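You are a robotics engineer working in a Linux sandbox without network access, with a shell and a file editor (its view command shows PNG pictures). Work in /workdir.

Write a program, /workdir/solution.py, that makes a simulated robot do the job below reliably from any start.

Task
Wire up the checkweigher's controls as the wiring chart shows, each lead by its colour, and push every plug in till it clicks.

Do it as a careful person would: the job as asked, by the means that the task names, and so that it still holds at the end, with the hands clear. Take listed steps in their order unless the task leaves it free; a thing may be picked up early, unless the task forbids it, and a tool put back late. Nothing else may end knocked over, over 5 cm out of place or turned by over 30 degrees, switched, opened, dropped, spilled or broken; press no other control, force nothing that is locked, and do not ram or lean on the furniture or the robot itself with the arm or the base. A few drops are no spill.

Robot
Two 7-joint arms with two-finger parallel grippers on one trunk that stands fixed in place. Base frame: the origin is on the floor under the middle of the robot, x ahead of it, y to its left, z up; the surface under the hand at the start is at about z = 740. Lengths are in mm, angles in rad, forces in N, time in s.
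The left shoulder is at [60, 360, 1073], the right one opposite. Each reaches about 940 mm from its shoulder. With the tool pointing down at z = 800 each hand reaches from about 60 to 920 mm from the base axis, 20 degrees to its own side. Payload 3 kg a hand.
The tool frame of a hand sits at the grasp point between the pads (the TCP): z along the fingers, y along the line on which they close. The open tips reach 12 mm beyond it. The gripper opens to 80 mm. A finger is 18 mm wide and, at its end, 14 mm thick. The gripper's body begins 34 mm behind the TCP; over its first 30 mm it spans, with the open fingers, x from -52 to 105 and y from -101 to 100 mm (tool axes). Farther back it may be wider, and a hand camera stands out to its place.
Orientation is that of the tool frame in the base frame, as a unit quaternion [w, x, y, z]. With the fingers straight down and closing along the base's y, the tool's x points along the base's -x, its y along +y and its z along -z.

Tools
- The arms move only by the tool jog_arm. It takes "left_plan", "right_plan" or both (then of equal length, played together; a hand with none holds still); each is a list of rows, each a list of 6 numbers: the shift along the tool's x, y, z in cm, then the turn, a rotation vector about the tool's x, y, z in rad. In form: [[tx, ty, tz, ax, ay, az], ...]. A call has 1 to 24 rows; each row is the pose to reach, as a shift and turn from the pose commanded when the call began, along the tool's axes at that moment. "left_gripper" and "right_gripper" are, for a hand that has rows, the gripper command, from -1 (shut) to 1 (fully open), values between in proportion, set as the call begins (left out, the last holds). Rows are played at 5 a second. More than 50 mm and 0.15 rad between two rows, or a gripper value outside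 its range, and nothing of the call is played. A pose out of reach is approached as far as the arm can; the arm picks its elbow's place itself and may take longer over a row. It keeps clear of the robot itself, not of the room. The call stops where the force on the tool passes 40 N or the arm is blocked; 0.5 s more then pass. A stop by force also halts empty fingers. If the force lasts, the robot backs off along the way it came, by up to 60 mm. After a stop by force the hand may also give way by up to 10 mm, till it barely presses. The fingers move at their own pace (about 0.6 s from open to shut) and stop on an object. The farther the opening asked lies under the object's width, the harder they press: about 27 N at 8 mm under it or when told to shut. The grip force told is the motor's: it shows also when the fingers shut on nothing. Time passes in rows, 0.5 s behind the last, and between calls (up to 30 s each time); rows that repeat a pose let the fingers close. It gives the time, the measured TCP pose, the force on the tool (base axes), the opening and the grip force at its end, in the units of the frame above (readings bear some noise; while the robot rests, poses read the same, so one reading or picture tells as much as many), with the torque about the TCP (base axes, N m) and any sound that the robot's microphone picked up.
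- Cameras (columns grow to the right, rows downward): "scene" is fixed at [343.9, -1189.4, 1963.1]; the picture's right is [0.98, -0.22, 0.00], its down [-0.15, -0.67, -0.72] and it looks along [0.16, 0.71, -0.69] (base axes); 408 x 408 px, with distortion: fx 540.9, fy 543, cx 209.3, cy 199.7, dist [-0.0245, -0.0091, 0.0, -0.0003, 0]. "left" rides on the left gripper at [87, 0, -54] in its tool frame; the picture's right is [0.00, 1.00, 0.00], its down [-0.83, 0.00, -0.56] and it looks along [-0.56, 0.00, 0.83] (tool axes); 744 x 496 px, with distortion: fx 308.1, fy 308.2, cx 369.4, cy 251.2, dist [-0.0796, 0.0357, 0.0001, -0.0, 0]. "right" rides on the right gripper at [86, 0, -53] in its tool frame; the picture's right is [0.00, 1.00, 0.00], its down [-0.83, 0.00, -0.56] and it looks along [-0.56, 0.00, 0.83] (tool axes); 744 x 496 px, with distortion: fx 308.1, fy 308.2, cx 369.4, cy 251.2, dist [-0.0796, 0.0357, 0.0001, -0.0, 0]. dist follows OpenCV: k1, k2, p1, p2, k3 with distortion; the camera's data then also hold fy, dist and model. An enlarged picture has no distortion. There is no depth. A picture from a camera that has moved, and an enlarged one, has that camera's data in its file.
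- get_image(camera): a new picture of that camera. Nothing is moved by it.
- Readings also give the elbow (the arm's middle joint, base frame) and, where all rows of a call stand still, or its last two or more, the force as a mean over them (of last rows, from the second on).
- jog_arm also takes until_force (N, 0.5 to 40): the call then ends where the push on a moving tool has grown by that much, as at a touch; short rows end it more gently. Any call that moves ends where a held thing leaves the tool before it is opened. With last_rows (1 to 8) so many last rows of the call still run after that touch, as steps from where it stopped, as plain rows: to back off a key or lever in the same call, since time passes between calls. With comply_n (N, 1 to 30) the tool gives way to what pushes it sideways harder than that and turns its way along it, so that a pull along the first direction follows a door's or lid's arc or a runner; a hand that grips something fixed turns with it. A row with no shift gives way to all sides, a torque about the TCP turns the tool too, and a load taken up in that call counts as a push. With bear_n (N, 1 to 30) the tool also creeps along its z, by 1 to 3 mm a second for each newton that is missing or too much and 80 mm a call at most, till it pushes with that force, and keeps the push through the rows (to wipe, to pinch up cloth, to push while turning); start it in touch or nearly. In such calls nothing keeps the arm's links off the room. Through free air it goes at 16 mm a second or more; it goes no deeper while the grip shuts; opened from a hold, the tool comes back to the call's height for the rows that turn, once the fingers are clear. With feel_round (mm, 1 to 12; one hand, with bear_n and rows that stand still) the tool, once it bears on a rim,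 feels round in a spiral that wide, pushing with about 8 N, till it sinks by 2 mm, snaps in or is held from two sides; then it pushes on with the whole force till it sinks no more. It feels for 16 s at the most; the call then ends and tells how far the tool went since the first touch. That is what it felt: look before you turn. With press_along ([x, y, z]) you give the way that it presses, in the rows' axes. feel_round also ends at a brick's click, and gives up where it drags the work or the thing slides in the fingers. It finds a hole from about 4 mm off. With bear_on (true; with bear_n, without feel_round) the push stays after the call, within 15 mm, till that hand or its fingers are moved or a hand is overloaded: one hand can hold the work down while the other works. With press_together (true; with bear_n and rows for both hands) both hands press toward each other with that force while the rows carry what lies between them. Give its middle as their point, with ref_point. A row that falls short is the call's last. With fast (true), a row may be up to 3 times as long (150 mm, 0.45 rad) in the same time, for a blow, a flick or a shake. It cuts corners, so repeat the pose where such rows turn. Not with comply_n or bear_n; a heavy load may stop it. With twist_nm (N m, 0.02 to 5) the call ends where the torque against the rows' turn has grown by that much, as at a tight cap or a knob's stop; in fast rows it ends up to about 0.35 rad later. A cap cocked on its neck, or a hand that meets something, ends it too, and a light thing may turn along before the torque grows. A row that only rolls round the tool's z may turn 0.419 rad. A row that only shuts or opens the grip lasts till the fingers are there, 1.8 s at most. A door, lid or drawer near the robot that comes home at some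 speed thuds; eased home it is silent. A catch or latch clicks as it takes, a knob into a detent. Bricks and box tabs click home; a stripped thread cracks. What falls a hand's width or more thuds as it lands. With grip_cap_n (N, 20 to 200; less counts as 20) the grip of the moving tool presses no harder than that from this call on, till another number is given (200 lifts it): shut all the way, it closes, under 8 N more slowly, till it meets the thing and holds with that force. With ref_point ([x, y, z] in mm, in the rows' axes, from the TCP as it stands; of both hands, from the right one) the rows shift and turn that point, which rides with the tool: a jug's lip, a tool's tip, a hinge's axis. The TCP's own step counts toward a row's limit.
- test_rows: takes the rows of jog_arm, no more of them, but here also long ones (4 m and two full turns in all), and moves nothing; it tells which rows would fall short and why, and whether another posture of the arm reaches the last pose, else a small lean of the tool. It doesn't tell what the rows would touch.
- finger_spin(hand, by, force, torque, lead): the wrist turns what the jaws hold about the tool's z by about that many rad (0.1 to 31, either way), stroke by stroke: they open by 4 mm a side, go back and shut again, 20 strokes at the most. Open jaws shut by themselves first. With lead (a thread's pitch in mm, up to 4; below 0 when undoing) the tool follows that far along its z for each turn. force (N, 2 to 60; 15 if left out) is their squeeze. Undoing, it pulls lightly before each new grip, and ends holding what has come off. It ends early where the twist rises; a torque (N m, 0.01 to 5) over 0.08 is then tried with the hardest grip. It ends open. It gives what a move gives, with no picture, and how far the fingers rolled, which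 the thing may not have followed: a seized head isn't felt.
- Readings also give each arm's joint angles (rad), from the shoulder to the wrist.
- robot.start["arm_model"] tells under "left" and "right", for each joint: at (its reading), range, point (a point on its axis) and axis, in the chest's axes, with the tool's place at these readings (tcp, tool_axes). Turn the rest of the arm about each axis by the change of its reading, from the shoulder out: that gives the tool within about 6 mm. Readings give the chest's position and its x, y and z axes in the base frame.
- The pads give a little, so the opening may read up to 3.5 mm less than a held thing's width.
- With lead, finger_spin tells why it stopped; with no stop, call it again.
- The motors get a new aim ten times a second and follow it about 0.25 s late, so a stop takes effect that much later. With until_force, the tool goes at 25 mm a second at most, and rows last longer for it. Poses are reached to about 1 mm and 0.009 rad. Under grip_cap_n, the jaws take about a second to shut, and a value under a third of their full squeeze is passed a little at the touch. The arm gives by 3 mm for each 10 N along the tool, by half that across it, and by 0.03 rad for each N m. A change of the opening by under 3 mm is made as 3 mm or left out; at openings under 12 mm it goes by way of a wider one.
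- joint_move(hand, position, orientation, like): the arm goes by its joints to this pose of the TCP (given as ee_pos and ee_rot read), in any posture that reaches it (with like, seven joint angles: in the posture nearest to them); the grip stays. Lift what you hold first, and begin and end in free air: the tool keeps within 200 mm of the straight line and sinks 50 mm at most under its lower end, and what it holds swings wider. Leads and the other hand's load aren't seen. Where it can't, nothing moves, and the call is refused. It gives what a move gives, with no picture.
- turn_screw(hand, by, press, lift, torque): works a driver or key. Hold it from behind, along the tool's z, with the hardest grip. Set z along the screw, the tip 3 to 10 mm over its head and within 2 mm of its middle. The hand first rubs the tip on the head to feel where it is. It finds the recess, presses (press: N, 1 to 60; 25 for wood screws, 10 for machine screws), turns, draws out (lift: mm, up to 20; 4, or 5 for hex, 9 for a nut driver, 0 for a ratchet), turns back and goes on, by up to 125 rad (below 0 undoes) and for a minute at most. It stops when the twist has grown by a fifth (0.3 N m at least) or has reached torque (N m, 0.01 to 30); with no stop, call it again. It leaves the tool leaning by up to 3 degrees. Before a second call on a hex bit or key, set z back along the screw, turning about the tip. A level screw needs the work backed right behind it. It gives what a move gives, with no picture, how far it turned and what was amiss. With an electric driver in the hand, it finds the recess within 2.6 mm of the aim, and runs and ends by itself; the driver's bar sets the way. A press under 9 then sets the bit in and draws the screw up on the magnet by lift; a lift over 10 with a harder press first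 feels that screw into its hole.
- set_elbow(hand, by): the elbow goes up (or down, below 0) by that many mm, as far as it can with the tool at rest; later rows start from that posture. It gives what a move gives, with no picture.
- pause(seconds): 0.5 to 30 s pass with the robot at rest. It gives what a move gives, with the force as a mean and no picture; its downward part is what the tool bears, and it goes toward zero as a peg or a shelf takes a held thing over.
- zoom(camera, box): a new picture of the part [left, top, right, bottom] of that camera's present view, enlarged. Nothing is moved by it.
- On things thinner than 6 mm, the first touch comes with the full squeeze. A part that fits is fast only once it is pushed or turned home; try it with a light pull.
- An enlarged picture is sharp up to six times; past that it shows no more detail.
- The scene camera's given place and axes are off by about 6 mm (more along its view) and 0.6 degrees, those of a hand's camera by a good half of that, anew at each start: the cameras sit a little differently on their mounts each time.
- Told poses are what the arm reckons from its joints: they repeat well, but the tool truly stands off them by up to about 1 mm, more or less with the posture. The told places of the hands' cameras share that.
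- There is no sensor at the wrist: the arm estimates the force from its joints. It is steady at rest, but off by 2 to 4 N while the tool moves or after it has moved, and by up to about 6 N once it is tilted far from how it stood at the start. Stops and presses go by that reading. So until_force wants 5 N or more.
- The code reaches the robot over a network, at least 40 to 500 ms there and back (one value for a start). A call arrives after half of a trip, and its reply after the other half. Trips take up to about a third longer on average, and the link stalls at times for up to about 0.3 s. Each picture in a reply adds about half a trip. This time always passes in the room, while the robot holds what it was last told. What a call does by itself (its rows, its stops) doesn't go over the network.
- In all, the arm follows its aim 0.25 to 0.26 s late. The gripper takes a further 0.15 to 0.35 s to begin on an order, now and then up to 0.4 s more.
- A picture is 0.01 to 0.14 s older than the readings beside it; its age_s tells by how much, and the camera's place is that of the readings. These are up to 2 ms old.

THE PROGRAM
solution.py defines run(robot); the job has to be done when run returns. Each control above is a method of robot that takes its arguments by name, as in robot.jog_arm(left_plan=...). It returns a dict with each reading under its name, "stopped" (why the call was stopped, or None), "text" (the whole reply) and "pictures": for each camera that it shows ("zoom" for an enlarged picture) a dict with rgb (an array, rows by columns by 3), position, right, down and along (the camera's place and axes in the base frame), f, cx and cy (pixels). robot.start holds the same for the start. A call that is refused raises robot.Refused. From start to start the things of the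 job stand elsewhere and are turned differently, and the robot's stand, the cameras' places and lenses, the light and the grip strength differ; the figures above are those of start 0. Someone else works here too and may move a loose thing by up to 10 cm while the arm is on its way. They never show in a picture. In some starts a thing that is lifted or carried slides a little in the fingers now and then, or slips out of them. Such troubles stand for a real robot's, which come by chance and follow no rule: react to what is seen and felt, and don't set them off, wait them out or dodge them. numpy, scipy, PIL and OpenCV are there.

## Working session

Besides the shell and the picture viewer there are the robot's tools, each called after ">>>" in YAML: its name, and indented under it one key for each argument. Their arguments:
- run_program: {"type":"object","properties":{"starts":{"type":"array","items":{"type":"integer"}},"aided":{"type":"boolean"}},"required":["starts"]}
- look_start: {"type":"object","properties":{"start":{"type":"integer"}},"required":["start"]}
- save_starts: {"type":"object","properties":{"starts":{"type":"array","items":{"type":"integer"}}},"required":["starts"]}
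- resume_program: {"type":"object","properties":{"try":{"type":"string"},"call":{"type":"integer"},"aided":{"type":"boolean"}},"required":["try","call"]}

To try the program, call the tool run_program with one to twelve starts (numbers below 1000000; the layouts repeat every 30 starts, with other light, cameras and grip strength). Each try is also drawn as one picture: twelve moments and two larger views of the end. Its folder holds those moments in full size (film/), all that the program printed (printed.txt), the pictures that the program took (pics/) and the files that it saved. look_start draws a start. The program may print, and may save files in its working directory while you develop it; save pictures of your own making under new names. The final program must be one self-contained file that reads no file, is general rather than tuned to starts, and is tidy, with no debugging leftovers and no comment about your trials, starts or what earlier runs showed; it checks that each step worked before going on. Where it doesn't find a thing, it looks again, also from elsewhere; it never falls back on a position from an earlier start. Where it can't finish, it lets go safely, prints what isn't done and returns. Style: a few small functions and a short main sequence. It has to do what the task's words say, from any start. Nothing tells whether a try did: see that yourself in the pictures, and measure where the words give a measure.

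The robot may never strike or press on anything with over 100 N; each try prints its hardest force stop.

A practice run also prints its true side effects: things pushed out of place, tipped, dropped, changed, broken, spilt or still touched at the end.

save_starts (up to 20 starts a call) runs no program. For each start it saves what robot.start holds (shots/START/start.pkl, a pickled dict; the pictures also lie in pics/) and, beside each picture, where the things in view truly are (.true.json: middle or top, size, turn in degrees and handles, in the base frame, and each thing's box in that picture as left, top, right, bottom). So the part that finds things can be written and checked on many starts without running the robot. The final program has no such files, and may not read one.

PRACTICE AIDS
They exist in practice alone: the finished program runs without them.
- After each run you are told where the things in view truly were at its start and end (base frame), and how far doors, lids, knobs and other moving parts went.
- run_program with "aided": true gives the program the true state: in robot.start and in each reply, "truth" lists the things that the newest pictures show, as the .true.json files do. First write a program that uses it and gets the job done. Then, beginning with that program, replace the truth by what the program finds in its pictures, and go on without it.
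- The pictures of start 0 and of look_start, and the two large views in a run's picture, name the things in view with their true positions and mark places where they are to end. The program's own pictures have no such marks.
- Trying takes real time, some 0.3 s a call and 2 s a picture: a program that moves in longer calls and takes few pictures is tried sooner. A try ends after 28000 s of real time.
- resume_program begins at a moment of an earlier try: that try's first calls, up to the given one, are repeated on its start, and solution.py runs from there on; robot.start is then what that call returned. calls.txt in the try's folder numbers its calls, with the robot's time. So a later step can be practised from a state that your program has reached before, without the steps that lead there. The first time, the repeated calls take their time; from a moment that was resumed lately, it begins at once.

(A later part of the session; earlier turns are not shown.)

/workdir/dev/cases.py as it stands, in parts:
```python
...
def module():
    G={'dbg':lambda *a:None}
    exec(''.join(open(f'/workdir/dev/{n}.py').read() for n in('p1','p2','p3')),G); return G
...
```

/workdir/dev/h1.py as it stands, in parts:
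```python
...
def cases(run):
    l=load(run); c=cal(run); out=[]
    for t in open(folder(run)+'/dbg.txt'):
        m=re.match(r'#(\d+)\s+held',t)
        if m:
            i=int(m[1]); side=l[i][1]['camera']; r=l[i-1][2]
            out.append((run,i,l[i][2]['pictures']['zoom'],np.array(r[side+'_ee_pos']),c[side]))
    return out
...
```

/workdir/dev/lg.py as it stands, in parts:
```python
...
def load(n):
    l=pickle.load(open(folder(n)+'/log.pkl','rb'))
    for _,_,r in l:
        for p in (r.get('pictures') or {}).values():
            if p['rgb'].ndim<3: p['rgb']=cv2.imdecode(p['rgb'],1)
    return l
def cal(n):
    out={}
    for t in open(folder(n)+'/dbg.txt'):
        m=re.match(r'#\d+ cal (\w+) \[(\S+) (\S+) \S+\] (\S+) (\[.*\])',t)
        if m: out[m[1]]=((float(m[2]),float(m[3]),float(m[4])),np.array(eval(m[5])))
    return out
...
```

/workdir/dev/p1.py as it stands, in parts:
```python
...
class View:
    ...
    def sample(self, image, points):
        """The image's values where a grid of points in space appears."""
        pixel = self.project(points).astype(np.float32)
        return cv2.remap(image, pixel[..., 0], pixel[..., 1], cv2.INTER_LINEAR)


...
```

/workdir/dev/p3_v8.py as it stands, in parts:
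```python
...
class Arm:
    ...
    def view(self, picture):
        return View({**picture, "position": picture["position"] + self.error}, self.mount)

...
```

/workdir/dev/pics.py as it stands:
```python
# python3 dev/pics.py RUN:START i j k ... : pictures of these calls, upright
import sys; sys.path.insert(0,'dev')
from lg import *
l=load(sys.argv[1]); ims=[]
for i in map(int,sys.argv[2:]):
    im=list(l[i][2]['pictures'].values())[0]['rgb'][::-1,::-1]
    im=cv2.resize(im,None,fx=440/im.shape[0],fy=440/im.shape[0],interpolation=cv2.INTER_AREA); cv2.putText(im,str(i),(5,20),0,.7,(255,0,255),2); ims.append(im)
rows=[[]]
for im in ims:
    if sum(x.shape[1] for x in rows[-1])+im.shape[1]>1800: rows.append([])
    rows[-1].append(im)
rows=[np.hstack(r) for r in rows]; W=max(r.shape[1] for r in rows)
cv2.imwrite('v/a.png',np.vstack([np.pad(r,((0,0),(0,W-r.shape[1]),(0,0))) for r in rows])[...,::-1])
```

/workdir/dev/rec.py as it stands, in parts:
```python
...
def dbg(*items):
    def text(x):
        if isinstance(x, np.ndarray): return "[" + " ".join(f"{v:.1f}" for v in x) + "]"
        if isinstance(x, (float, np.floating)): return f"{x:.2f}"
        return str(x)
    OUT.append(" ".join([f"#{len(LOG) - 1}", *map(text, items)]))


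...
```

```bash
cd /workdir; python3 dev/sm.py 32 28 58 86 25 | cut -c1-190
```

```text
===== 032_start25 #547 
#12 cal left [759.9 31.0 779.7] 0.14 [-1.898, -2.486, -1.418, -0.0, 0.0, -0.007] 18 1.00 
#146   close [-110.2 187.4] -24.38 0.45 room 4.18  <yellow port 2 left>
#148   tow True 260.00 [-161.9 211.9] [-193.8 262.7] PLAN 14.16 60.00 60 -30 [-151.3 220.0] -45.15 28.48 19.52 19.52 
#164   close [-153.3 212.6] -48.16 0.57 room 22.62  <yellow port 2 left>
#188   close [-66.5 -21.2] -13.48 0.56 room 6.90  <red port 3 right>
#212   close [-59.0 -21.4] 25.44 0.52 room 6.02  <red port 3 right>
#214   tow True 260.00 None None  
#220   close [-59.1 -21.5] 25.08 0.50 room 5.35  <red port 3 right>
#222   tow True 260.00 None None  
#228   close [-59.0 -22.1] 25.26 0.50 room 6.37  <red port 3 right>
#230    ! [] stopped in row 5 (right hand): the force on the tool changed by as much as was asked; the commanded pose now lies on the row's line, as far along as the tool  <red port 3 right>
#230   grasp [-0.9 0.4 23.9] 22.40 [-1.2 1.6 1.3]  <red port 3 right>
#238   close [-59.1 -21.7] 25.50 0.54 room 7.05  <red port 3 right>
#240   tow True 255.00 None None  
#246   close [-58.9 -21.6] 24.82 0.50 room 6.11  <red port 3 right>
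#248    ! ['heard: pop'] stopped in row 6 (right hand): the force on the tool changed by as much as was asked; the commanded pose now lies on the row's line, as far along  <red port 3 right>
#248   grasp [0.2 -0.0 16.7] 22.40 [-0.2 -0.4 -0.5]  <red port 3 right>
#258    ! [] stopped in row 7 (right hand): the force on the tool changed by as much as was asked; the commanded pose now lies on the row's line, as far along as the tool  <red port 3 right>
#258   grasp [1.0 -0.4 14.1] 28.90 [0.0 0.6 0.8]  <red port 3 right>
#266   close [-59.4 -23.1] 32.32 0.52 room 8.38  <red port 3 right>
#268    ! [] stopped in row 7 (right hand): the force on the tool changed by as much as was asked; the commanded pose now lies on the row's line, as far along as the tool  <red port 3 right>
#268   grasp [-0.4 0.5 12.8] 28.90 [1.0 -0.4 0.0]  <red port 3 right>
#276   close [-59.3 -22.8] 33.17 0.51 room 5.89  <red port 3 right>
#278   tow True 220.00 None None  
#285   close [-190.3 -162.7] -20.00 0.46 room 5.34  <black port 5 right>
#309   close [-189.5 -140.9] 46.84 0.53 room 0.00  <black port 5 right>
#311   tow True 260.00 [-231.7 -206.3] [-262.0 -280.4] PLAN 24.75 80.00 80 0 [-232.8 -205.8] 68.57 28.11 27.82 27.82 
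#317   towed [1.0 -1.3 2.2] 3.40 [0.9 0.7 0.4]  <black port 5 right>
#327   close [-218.6 -212.9] 61.11 0.47 room 0.11  <black port 5 right>
#329   tow True 260.00 [-235.6 -248.3] [-247.5 -296.9] PLAN 22.91 40.00 50 10 [-234.9 -258.7] 71.89 26.47 19.85 19.85 
#335   towed [0.5 -1.0 2.3] 3.10 [0.3 0.3 -0.3]  <black port 5 right>
#345   close [-236.3 -260.2] 75.41 0.53 room 25.00  <black port 5 right>
#370  check port 4 [1.4 -1.6 0.0] -1.26 0.08 black 
#372  check port 4 [5.7 1.0 0.0] 4.38 0.11 black 
#375    ! pushed again port 4 0 False -0.43 [0.7 -0.2 -0.6] 0.00  <black port 5 right>
#382  check port 3 [1.7 -1.0 0.0] -2.54 0.08 black 
#384  check port 3 [5.1 1.9 0.0] 3.52 0.10 black 
#400   close [-92.7 -87.8] 34.32 0.55 room 0.00  <blue port 4 right>
#402   tow True 240.00 [-190.6 -152.2] [-285.4 -96.3] PLAN 29.70 120.00 110 -70 [-189.9 -79.1] 51.01 32.72 16.11 10.85 
#408    ! [] stopped in row 17 (right hand): the force on the tool changed by as much as was asked; the commanded pose now lies on the row's line, as far along as the too  <blue port 4 right
#408   towed [32.7 -20.1 2.4] 3.70 [3.4 -3.0 -0.4]  <blue port 4 right>
#418   close [-143.4 -107.6] 24.34 0.52 room 0.00  <blue port 4 right>
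#420   tow True 260.00 None None  
#426   close [-143.6 -108.2] 23.33 0.58 room 2.78  <blue port 4 right>
#428   tow True 260.00 None None  
#434   close [-143.3 -107.4] 24.40 0.53 room 1.12  <blue port 4 right>
#436   tow True 260.00 None None  
#442   close [-143.0 -107.9] 23.50 0.52 room 0.00  <blue port 4 right>
#444   tow True 260.00 None None  
#450   close [-143.3 -108.1] 23.21 0.58 room 2.65  <blue port 4 right>
#454   grasp [0.1 -0.2 0.0] 15.60 [-0.4 0.8 1.0]  <blue port 4 right>
#462   close [-137.4 -108.5] 23.42 0.56 room 0.00  <blue port 4 right>
#466   grasp [-0.2 0.6 2.4] 13.30 [-0.9 0.4 7.5]  <blue port 4 right>
#471   held [0.9 0.7 -1.1] -2.61 0.55 13.30 blue  <blue port 4 right>
#485   close [-133.7 -89.4] 36.21 0.45 room 4.46  <red port 3 right>
#487   tow True 260.00 [-209.3 -131.8] [-269.1 -126.7] PLAN 17.12 90.00 60 -20 [-201.8 -82.0] 54.38 35.54 18.55 18.55 
#503   close [-174.7 -46.5] 53.04 0.59 room 36.21  <red port 3 right>
#522  check belt encoder [-2.4 1.3 0.0] -4.45 0.42 red 
#526    ! pushed again belt encoder 2.42 True 1.31 [-21.9 -1.0 4.9] 13.30  <red port 3 right>
===== 032_start28 #463 
#138   close [-74.1 201.3] 24.00 0.59 room 2.68  <yellow port 2 left>
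#140   tow True 260.00 [-214.3 192.4] [-269.2 216.6] PLAN 25.52 150.00 60 10 [-136.1 151.6] -37.47 22.30 22.52 22.52 
#156   close [-139.8 150.2] -47.51 0.59 room 24.84  <yellow port 2 left>
#180   close [-166.0 -79.5] 11.35 0.52 room 0.00  <red port 3 right>
#183   close [-167.5 -108.1] 29.19 0.49 room 4.17  <red belt encoder right>
#185   tow True 175.00 [-318.8 -114.2] [-373.4 25.5] PLAN 73.60 160.00 150 -80 [-261.7 -78.4] -18.11 12.31 16.80 16.80 
#203   close [-244.9 -71.5] -33.83 0.63 room 0.00  <red port 3 right>
#206   close [-195.2 -102.7] -9.01 0.40 room 0.00  <red belt encoder right>
#208   tow True 105.00 [-277.2 -49.4] [-301.8 -17.8] PLAN 28.90 40.00 40 -20 [-273.2 -46.1] -44.63 26.90 21.46 21.46 
#225   close [-250.9 -43.0] -24.14 0.57 room 28.08  <red port 3 right>
#246   close [-195.7 -102.9] -11.04 0.41 room 0.00  <red belt encoder right>
#248    ! on top: black  <red belt encoder right>
#257   close [-102.2 -160.4] -21.17 0.54 room 3.40  <black port 5 right>
#281   close [-57.1 -189.7] -34.51 0.48 room 0.00  <black port 5 right>
#283   tow True 260.00 [-202.7 -193.3] [-234.8 -255.6] PLAN 31.97 180.00 70 -20 [-104.6 -138.6] 29.43 22.08 21.02 21.02 
#299   close [-78.9 -185.5] 4.96 0.46 room 4.29  <black port 5 right>
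#301   tow True 260.00 [-221.2 -238.6] [-253.1 -322.8] PLAN 34.93 160.00 90 10 [-159.0 -195.4] 44.87 18.41 35.44 31.14 
#317   close [-164.6 -188.5] 58.33 0.43 room 16.52  <black port 5 right>
#326   held [0.6 -0.7 3.4] -4.58 0.48 13.40 black  <black port 5 right>
#354    ! ['heard: pop']    <red belt encoder right>
#361  check port 5 [2.2 -1.5 0.0] -1.47 0.07 black 
#363  check port 5 [5.1 -1.6 0.0] -1.88 0.12 black 
#366    ! pushed again port 5 0 False 0.45 [2.0 1.6 0.3] 0.00  <red belt encoder right>
#393    ! [] stopped in row 7 (right hand): the force on the tool changed by as much as was asked; the commanded pose now lies on the row's line, as far along as the tool  <black port 5 righ
#393   grasp [0.6 0.5 15.7] 22.70 [1.4 0.5 3.0]  <black port 5 right>
#398  seen black [-51.6 -154.4] -13.50 0.78 0.37 
#401   close [-53.2 -153.8] -16.70 0.47 room 7.40  <black port 5 right>
#403   tow True 260.00 [-88.8 -147.9] [-134.0 -126.6] PLAN 22.47 40.00 50 -40 [-100.2 -94.8] 28.97 28.54 15.58 15.58 
#419   close [-99.7 -124.3] 5.73 0.51 room 34.80  <black port 5 right>
#440  check reject valve [-4.8 0.2 0.0] -0.68 0.44 blue 
#444    ! pushed again reject valve 4.85 True 2.93 [-20.2 2.9 4.0] 13.40  <black port 5 right>
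===== 032_start58 #399 
#138   close [-76.7 204.3] 26.10 0.56 room 4.86  <yellow port 2 left>
#140   tow True 260.00 [-215.9 190.3] [-273.8 206.0] PLAN 23.91 150.00 60 20 [-138.8 149.0] -38.20 25.02 21.80 21.80 
#156   close [-145.6 156.4] -47.26 0.56 room 19.71  <yellow port 2 left>
#180   close [-163.5 -78.7] 11.09 0.54 room 0.00  <red port 3 right>
#183   close [-167.9 -108.6] 30.74 0.52 room 1.93  <red belt encoder right>
#185   tow True 175.00 [-316.8 -111.6] [-350.1 34.7] PLAN 68.48 160.00 150 -90 [-249.2 -76.5] -19.20 13.31 15.32 15.32 
#203   close [-222.2 -54.8] -39.24 0.55 room 13.54  <red port 3 right>
#224   close [-183.5 -100.9] -8.60 0.49 room 0.00  <red belt encoder right>
#226    ! on top: black  <red belt encoder right>
#230  seen black [-113.9 -157.3] -13.38 0.48 0.31 
#231  seen black [-180.8 -115.7] -27.02 0.31 0.28 
#237   close [-94.9 -162.3] -25.00 0.57 room 0.00  <black port 5 right>
#261   close [-66.1 -187.4] -4.10 0.50 room 4.73  <black port 5 right>
#263   tow True 260.00 [-188.6 -210.4] [-257.5 -343.6] PLAN 33.04 130.00 150 30 [-187.0 -234.5] 53.91 25.10 15.33 15.33 
#270   towed [-0.2 0.2 2.5] 3.00 [0.8 1.7 0.7]  <black port 5 right>
#280   close [-195.3 -229.5] 63.92 0.46 room 0.84  <black port 5 right>
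#282   tow True 260.00 [-217.9 -284.3] [-250.6 -346.2] PLAN 20.92 60.00 70 0 [-227.0 -291.1] 67.10 25.09 16.98 16.98 
#288   towed [-0.1 0.2 2.2] 3.00 [2.9 1.3 2.2]  <black port 5 right>
#298   close [-217.0 -266.1] 79.69 0.47 room 3.10  <black port 5 right>
#300   tow True 260.00 [-223.5 -335.4] [-240.2 -413.6] PLAN 25.89 70.00 80 0 [-226.4 -345.2] 79.23 29.48 18.19 18.19 
#316   close [-208.5 -307.4] 71.54 0.59 room 0.61  <black port 5 right>
#318   tow True 260.00 [-219.3 -346.1] [-228.8 -374.5] PLAN 16.83 40.00 30 0 [-216.0 -336.3] 71.54 27.44 37.63 37.63 
#334   close [-219.8 -330.0] 76.65 0.64 room 23.68  <black port 5 right>
#355   close [-222.8 -277.2] -79.45 0.57 room 44.01  <red belt encoder right>
#388    ! pushed again port 3 0.32 True 1.36 [-20.7 5.7 7.1] 13.20  <red belt encoder right>
===== 032_start86 #481 
#22 cal right [659.2 29.4 779.7] -0.12 [-1.13, 0.423, 4.756, 0.001, 0.002, -0.003] 19 1.00 
#146   close [-103.6 184.1] -21.84 0.48 room 0.83  <yellow port 2 left>
#148   tow True 260.00 [-165.1 210.9] [-228.8 259.3] PLAN 16.13 70.00 80 -10 [-182.6 206.7] -51.00 26.05 19.00 19.00 
#164   close [-178.8 198.9] -56.26 0.60 room 20.27  <yellow port 2 left>
#188   close [-128.9 -184.7] 9.25 0.53 room 0.00  <red belt encoder right>
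#234   close [-105.2 -325.8] -76.00 0.56 room 17.08  <black port 5 right>
#236   tow True 260.00 [-108.7 -286.7] [-152.3 -262.2] PLAN 12.77 40.00 50 50 [-124.4 -291.0] -46.03 27.49 23.86 22.83 
#253   close [-151.6 -330.3] -61.30 0.57 room 5.25  <black warning beacon right>
#256   close [-141.2 -303.7] -82.45 0.54 room 2.47  <black port 5 right>
#258   tow True 260.00 [-180.1 -279.3] [-227.6 -242.6] PLAN 11.98 60.00 60 20 [-185.8 -285.8] -46.06 27.43 20.36 20.36 
#275   close [-185.0 -306.3] -59.26 0.61 room 24.13  <black warning beacon right>
#285    ! []  OUT OF REACH  <black warning beacon right>
#285    ! early touch [-0.7 1.7 0.7]  <black warning beacon right>
#298   close [-121.8 -310.5] -83.74 0.60 room 10.60  <black port 5 right>
#300   tow True 260.00 [-122.6 -270.9] [-168.4 -250.8] PLAN 23.93 40.00 50 60 [-139.4 -278.7] -44.06 22.03 15.48 15.48 
#317   close [-158.8 -320.1] -57.22 0.60 room 4.01  <black warning beacon right>
#319    ! [] stopped in row 7 (right hand): the force on the tool passed its limit at 40 N (the readings are from after the stop); the commanded pose is now the measured   <black warning bea
#319   grasp [-0.6 0.7 12.9] 23.10 [-1.3 1.6 1.7]  <black warning beacon right>
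#328   close [-158.4 -320.0] -57.58 0.60 room 2.30  <black warning beacon right>
#329    ! []  OUT OF REACH  <black warning beacon right>
#330    ! []  OUT OF REACH  <black warning beacon right>
#330   grasp [-0.7 -5.8 86.5] 23.10 [-1.2 0.3 -0.1]  <black warning beacon right>
#341   close [-158.2 -319.9] -57.71 0.55 room 2.34  <black warning beacon right>
#342    ! []  OUT OF REACH  <black warning beacon right>
#343    ! []  OUT OF REACH  <black warning beacon right>
#343   grasp [1.5 -3.6 86.6] 22.80 [-1.3 -0.2 0.3]  <black warning beacon right>
#354   close [-158.0 -319.8] -57.54 0.60 room 2.37  <black warning beacon right>
#357   close [-147.8 -296.1] -77.57 0.56 room 2.07  <black port 5 right>
#359   tow True 260.00 [-184.1 -278.9] [-231.8 -242.5] PLAN 11.23 50.00 60 20 [-195.2 -276.8] -43.37 27.99 15.95 15.95 
#365   towed [-0.6 0.1 2.1] 3.10 [0.4 -0.8 0.0]  <black port 5 right>
#371  check warning beacon [6.0 0.7 0.0] 8.02 0.22 black 
#373  check warning beacon [6.9 -1.1 0.0] -2.37 0.25 black 
#379  check port 5 [2.4 -1.3 0.0] -2.03 0.09 black 
#381  check port 5 [5.0 -1.2 0.0] -2.46 0.15 black 
#404   close [-196.7 -300.7] -61.00 0.58 room 27.60  <black warning beacon right>
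#425   close [-89.3 -295.6] -71.91 0.49 room 23.94  <black port 5 right>
#427   tow True 260.00 [-179.7 -196.5] [-232.2 -315.5] PLAN 57.22 160.00 130 40 [-117.9 -202.5] 33.98 15.00 17.00 8.04 
#434   towed [-0.6 -0.0 2.3] 3.10 [-1.5 0.8 1.1]  <black port 5 right>
#444   close [-118.9 -213.5] 33.50 0.46 room 13.77  <black port 5 right>
```

```bash
cd /workdir; python3 - <<'E'
import sys; sys.path.insert(0,'dev'); import lg
for k,a,b in(('32:36',180,345),('32:25',180,290)):
    L=lg.load(k); print(k,[i for i in range(a,b) if L[i][0]=='get_image'])
E
python3 dev/pics.py 32:36 188 212 219 238 260 282
```

```text
32:36 [182, 188, 193, 202, 211, 216, 219, 230, 235, 238, 252, 257, 260, 274, 279, 282, 286, 291, 294, 298, 303, 312, 317, 327, 332, 335]
32:25 [183, 187, 190, 199, 208, 211, 214, 216, 219, 222, 224, 227, 234, 237, 240, 242, 245, 252, 255, 262, 265, 272, 275, 278, 280, 284, 287]
```

View /workdir/v/a.png

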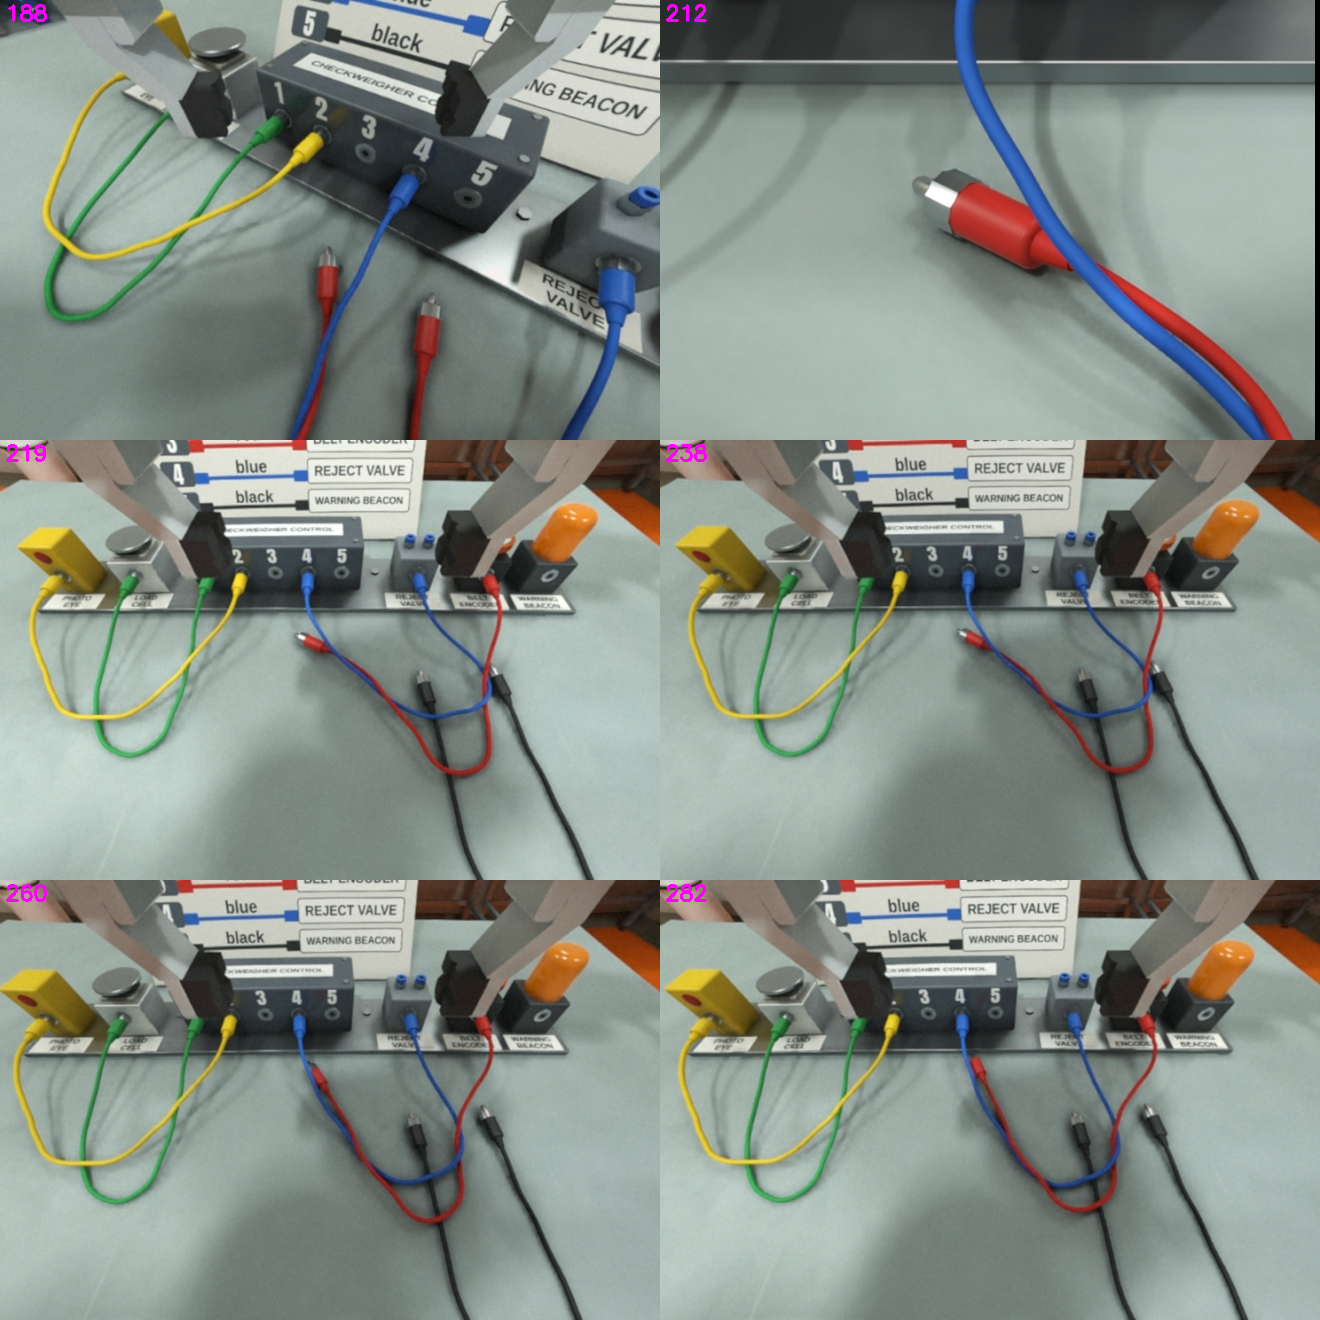

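```bash
cd /workdir; cat > dev/t19.py <<'E'
# the first survey of each layout, from above
import sys,re,glob,pickle,numpy as np,cv2
sys.path.insert(0,'/workdir/dev')
import lg,cases
G=cases.module(); got={}
for d in sorted(glob.glob('/workdir/runs/0[23]*_start*'),reverse=True):
    s=int(d.split('start')[-1]); key=f"{int(d.split('/')[-1][:3])}:{s}"
    if s%30 in got or not glob.glob(d+'/dbg.txt') or not glob.glob(d+'/log.pkl'): continue
    T=open(d+'/dbg.txt').read().splitlines(); cal=lg.cal(key)
    n=next((int(t.split()[0][1:]) for t in T if t.split()[1:3]==['seen','blue']),None)
    if n is None or len(cal)<2 or n>40: continue
    L=pickle.load(open(d+'/log.pkl','rb')); m=max(i for i in range(n+1) if L[i][0]=='get_image'); side=L[m][1]['camera']
    p=dict(L[m][2]['pictures'][side]); p['rgb']=cv2.imdecode(p['rgb'],1)
    got[s%30]=(key,p,cal[side])
pickle.dump(got,open('dev/first.pkl','wb')); print(sorted(got))
for part,name in((range(15),'a'),(range(15,30),'b')):
    ims=[]
    for k in part:
        if k not in got: continue
        key,p,c=got[k]; rail=G['Rail'](*c[0]); view=G['View'](p,c[1]); tm=G['TableMap'](view,rail)
        im=view.sample(view.rgb,tm.grid)[:,340:940][::-1,::-1].copy(); cv2.putText(im,f'{k} ({key})',(5,50),0,.6,(255,0,255),2); ims.append(im)
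    while len(ims)%3: ims.append(ims[0]*0)
    cv2.imwrite(f'v/{name}.png',np.vstack([np.hstack(ims[k:k+3]) for k in range(0,len(ims),3)])[...,::-1])
E
python3 dev/t19.py
```

```text
[0, 1, 2, 3, 4, 5, 6, 7, 8, 9, 10, 11, 12, 13, 14, 15, 16, 17, 18, 19, 20, 21, 22, 24, 25, 26, 28, 29]
```

View /workdir/v/a.png

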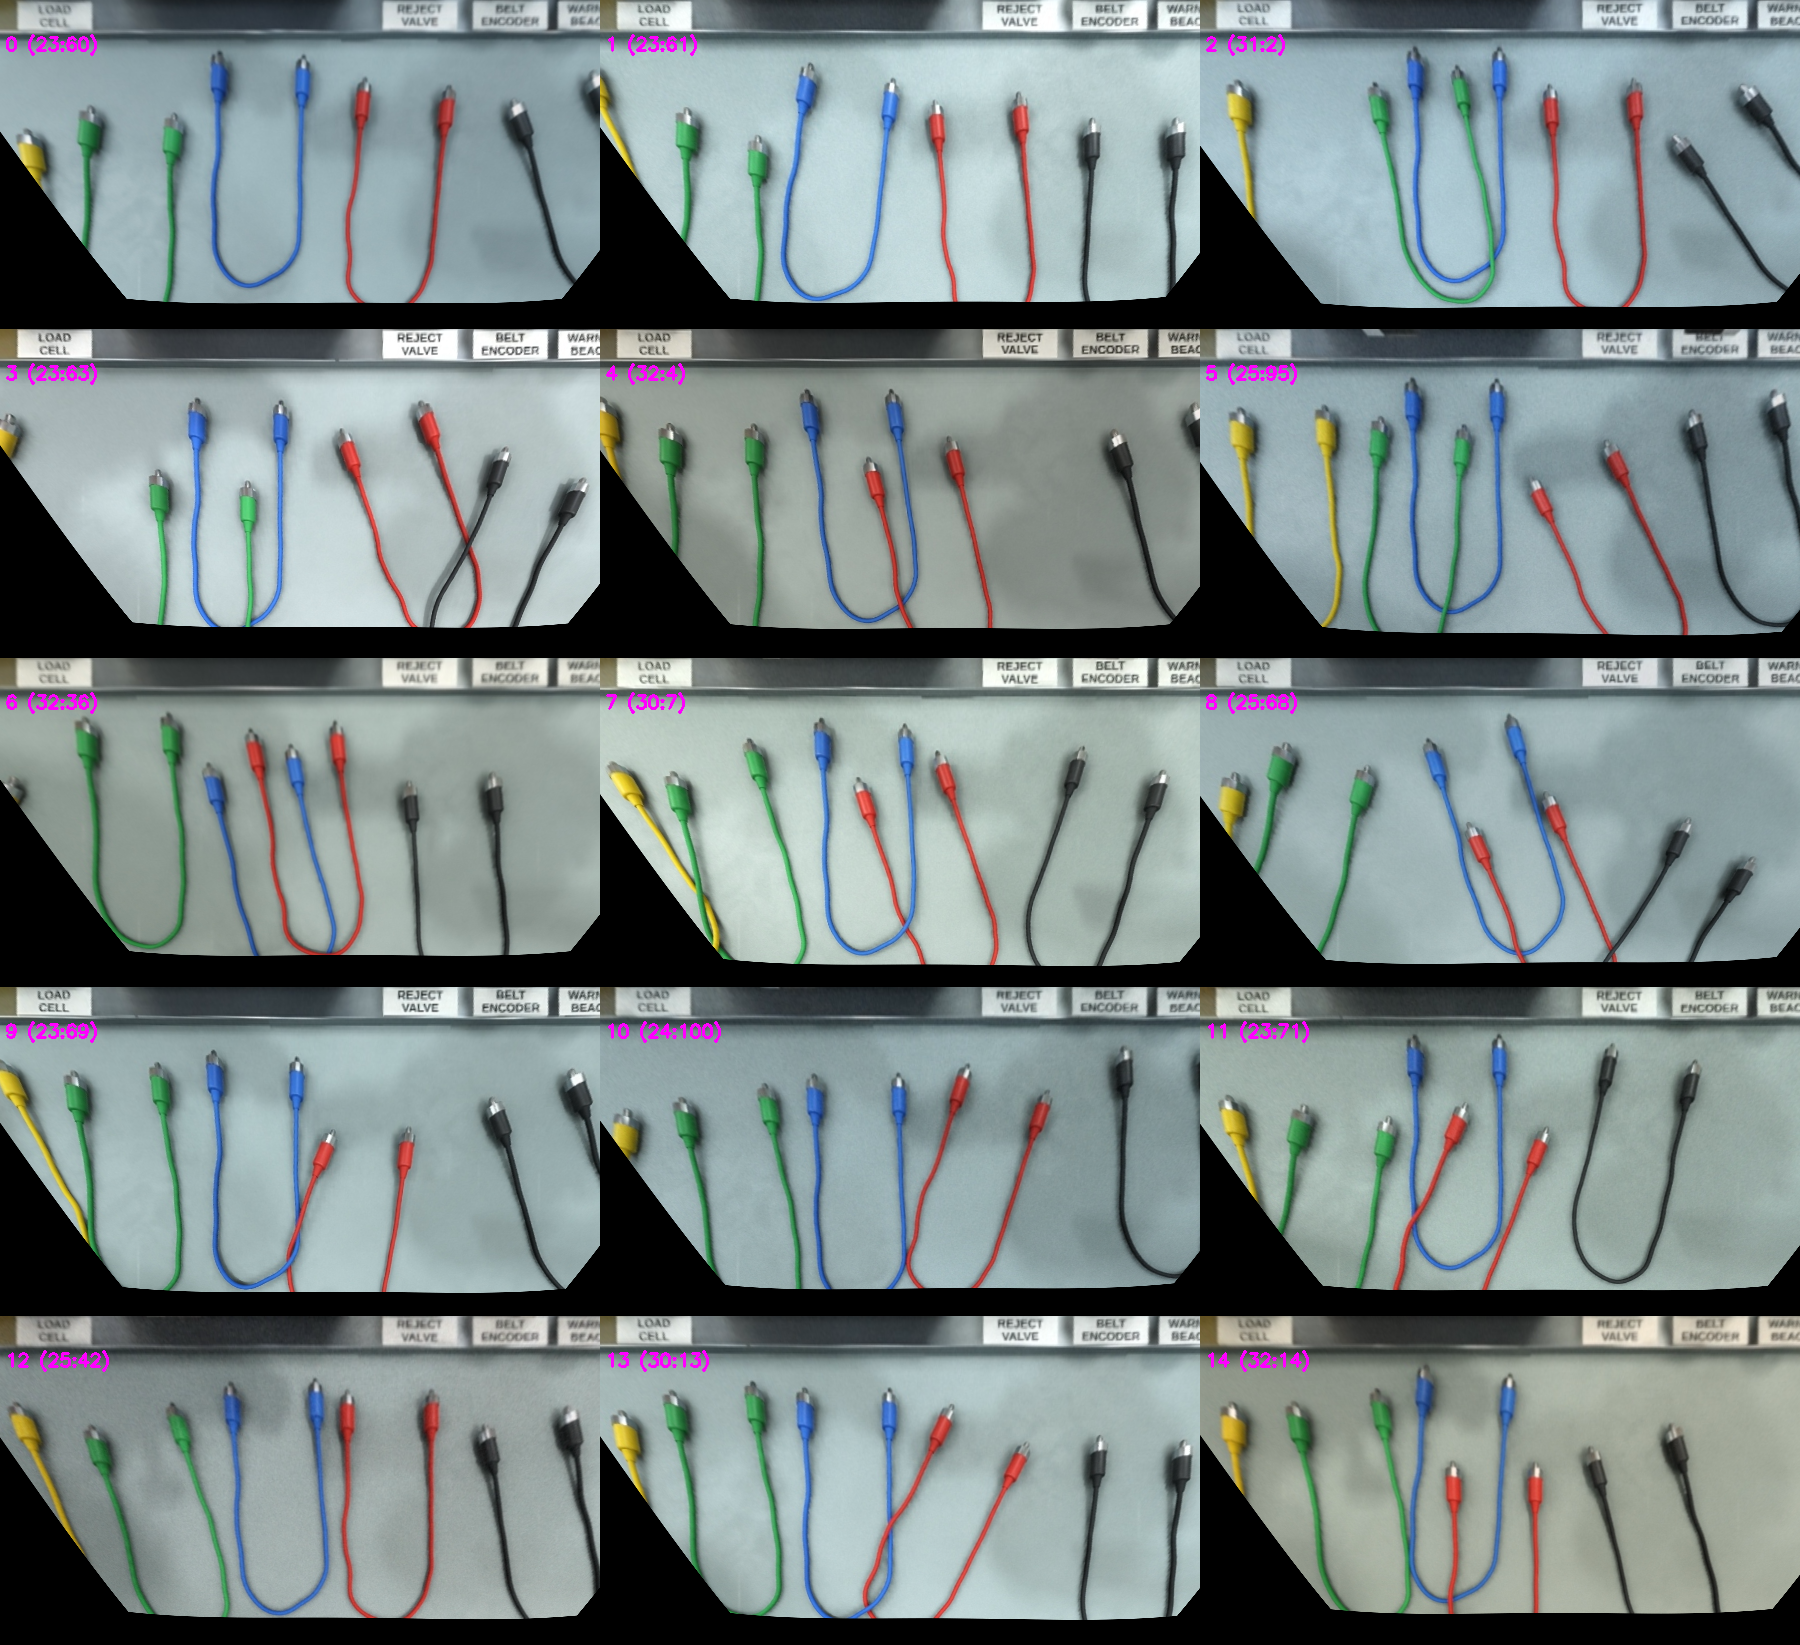

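View /workdir/v/b.png

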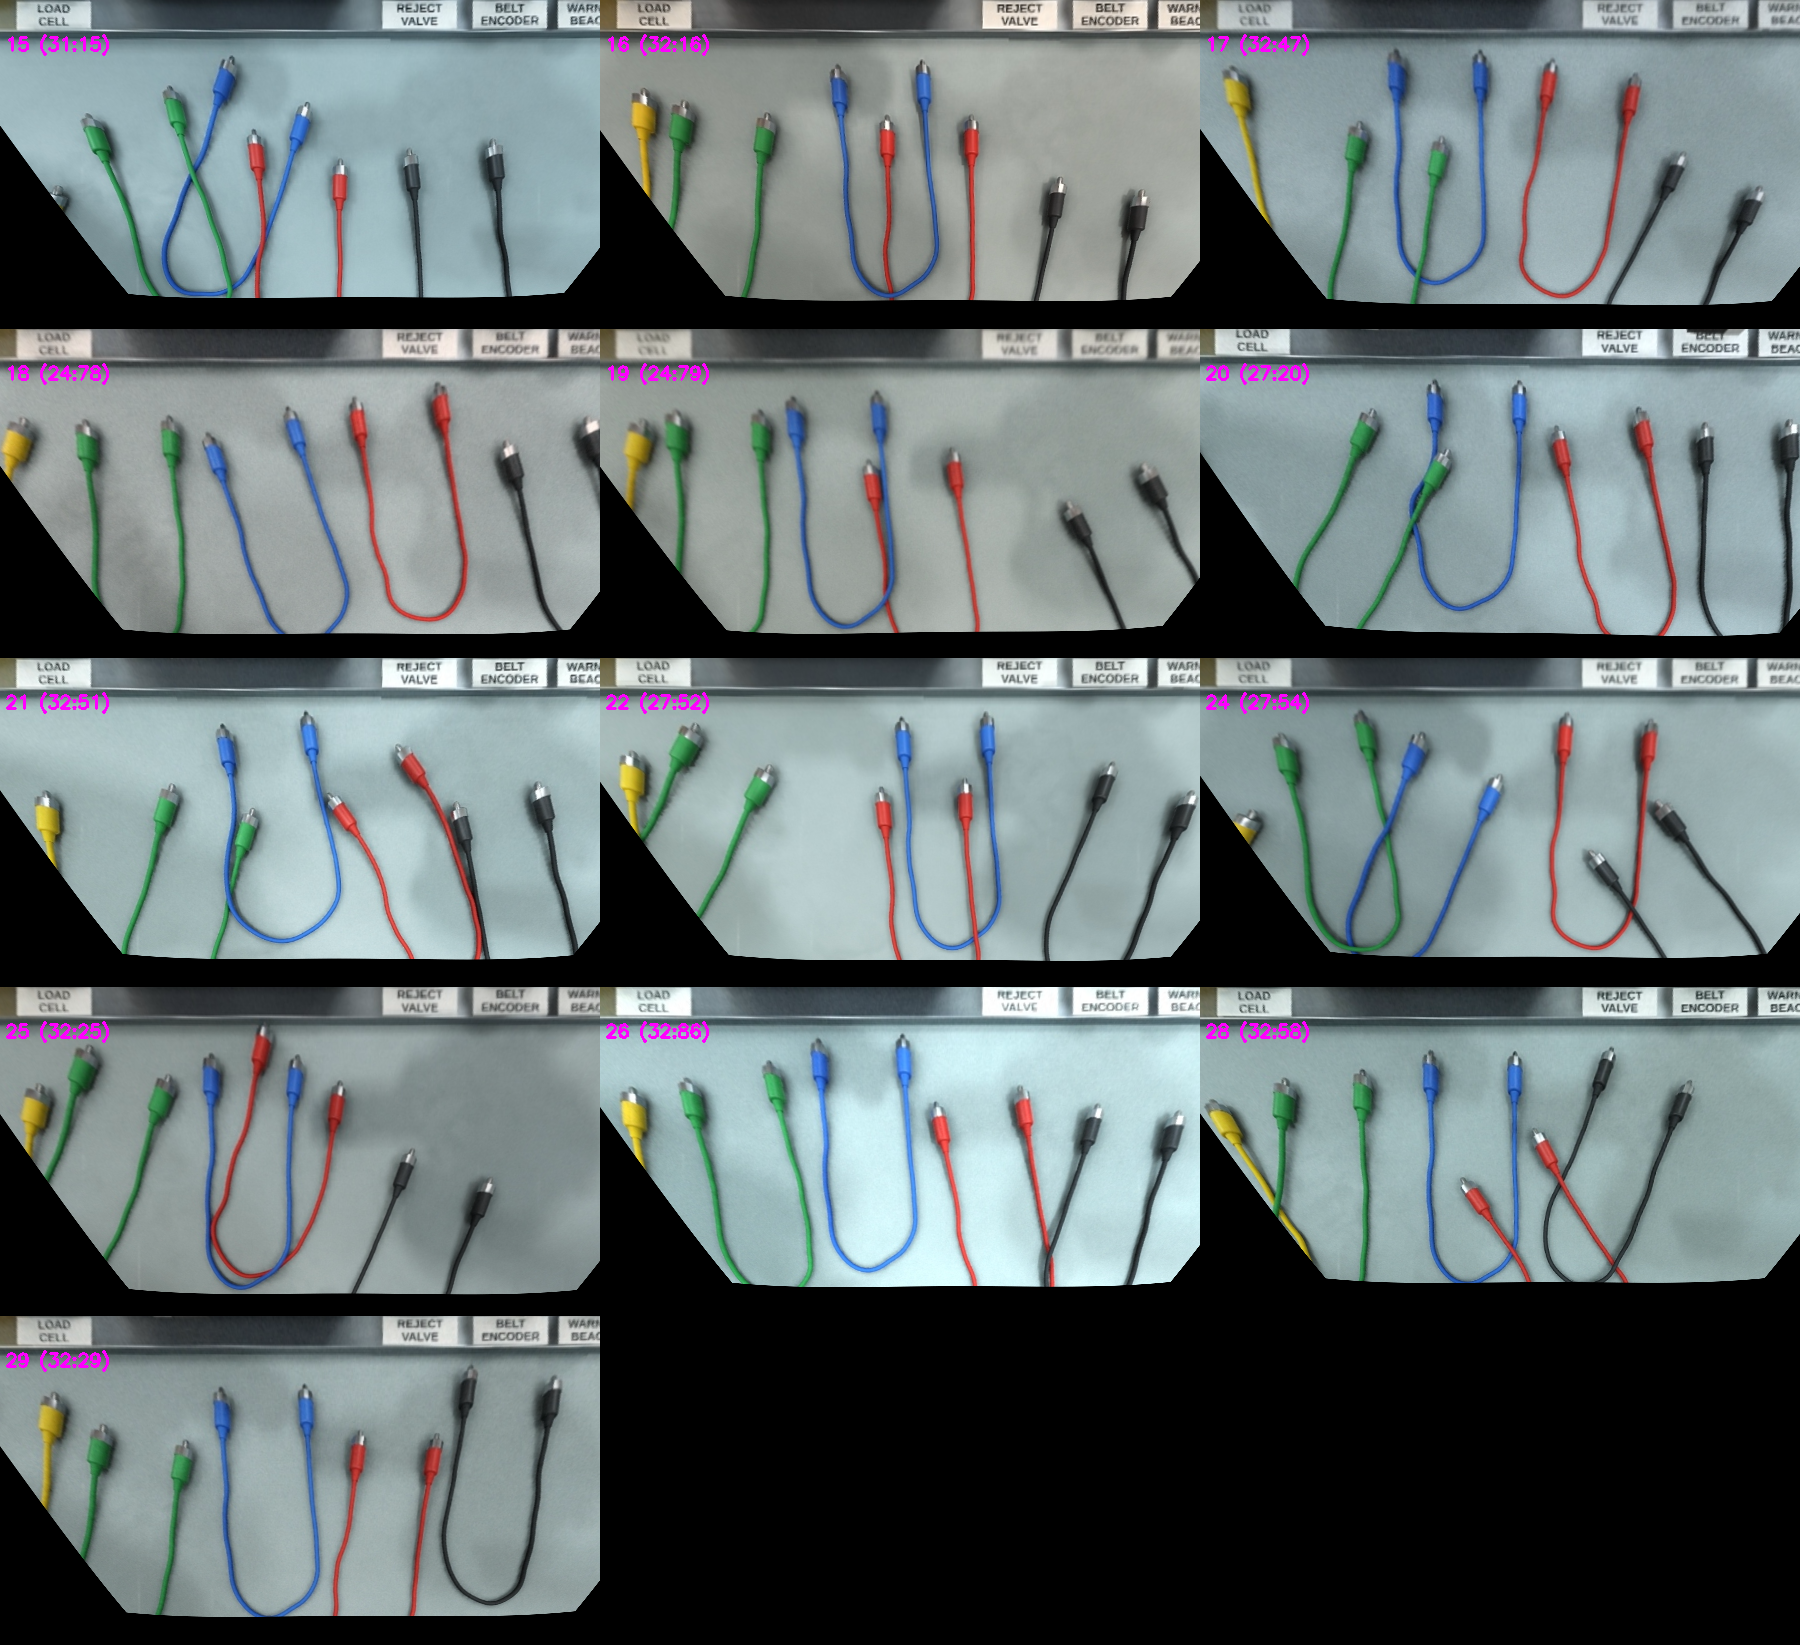

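```bash
cd /workdir; python3 dev/t17.py 32:25@214,278,402,420,487 32:36@282 32:28@185,283,301 32:58@263,282 32:86@236,258,300,427
```

```text
32:25 214 red 1 None
32:25 278 red 1 None
32:25 402 blue 2 [55.8, 120.0, 140, -90, [-179.2, -103.8], -13.3, 13.2, 20.2, 18.6]
32:25 420 blue 2 None
32:25 487 red 1 [17.2, 90.0, 60, -20, [-201.9, -83.1], 54.5, 34.9, 18.2, 18.2]
32:36 282 red 1 [198.6, 140.0, 40, -70, [-87.6, -67.6], 25.9, 1.0, 11.9, 11.9]
32:28 185 red 0 [18.9, 170.0, 80, 0, [-232.4, -145.6], 26.4, 25.7, 21.7, 21.7]
32:28 283 black 1 [31.4, 180.0, 70, -20, [-104.9, -138.4], 29.5, 22.5, 20.5, 20.5]
32:28 301 black 1 [35.4, 160.0, 90, 10, [-158.9, -195.4], 44.9, 18.4, 35.2, 29.4]
32:58 263 black 1 [30.1, 130.0, 150, 30, [-187.0, -234.6], 53.9, 25.1, 15.9, 15.9]
32:58 282 black 1 [23.4, 70.0, 80, 0, [-230.2, -300.7], 68.1, 34.0, 25.4, 25.4]
32:86 236 black 0 [12.8, 40.0, 50, 50, [-124.3, -291.0], -46.0, 27.6, 23.8, 22.8]
32:86 258 black 0 [46.5, 230.0, 70, -20, [-143.8, -261.2], -81.1, 25.8, 15.4, 10.8]
32:86 300 black 0 [22.8, 40.0, 80, 50, [-160.2, -256.3], -39.8, 24.6, 15.1, 15.0]
32:86 427 black 1 [60.0, 160.0, 130, 30, [-127.9, -199.0], 36.2, 13.7, 16.2, 16.2]
```

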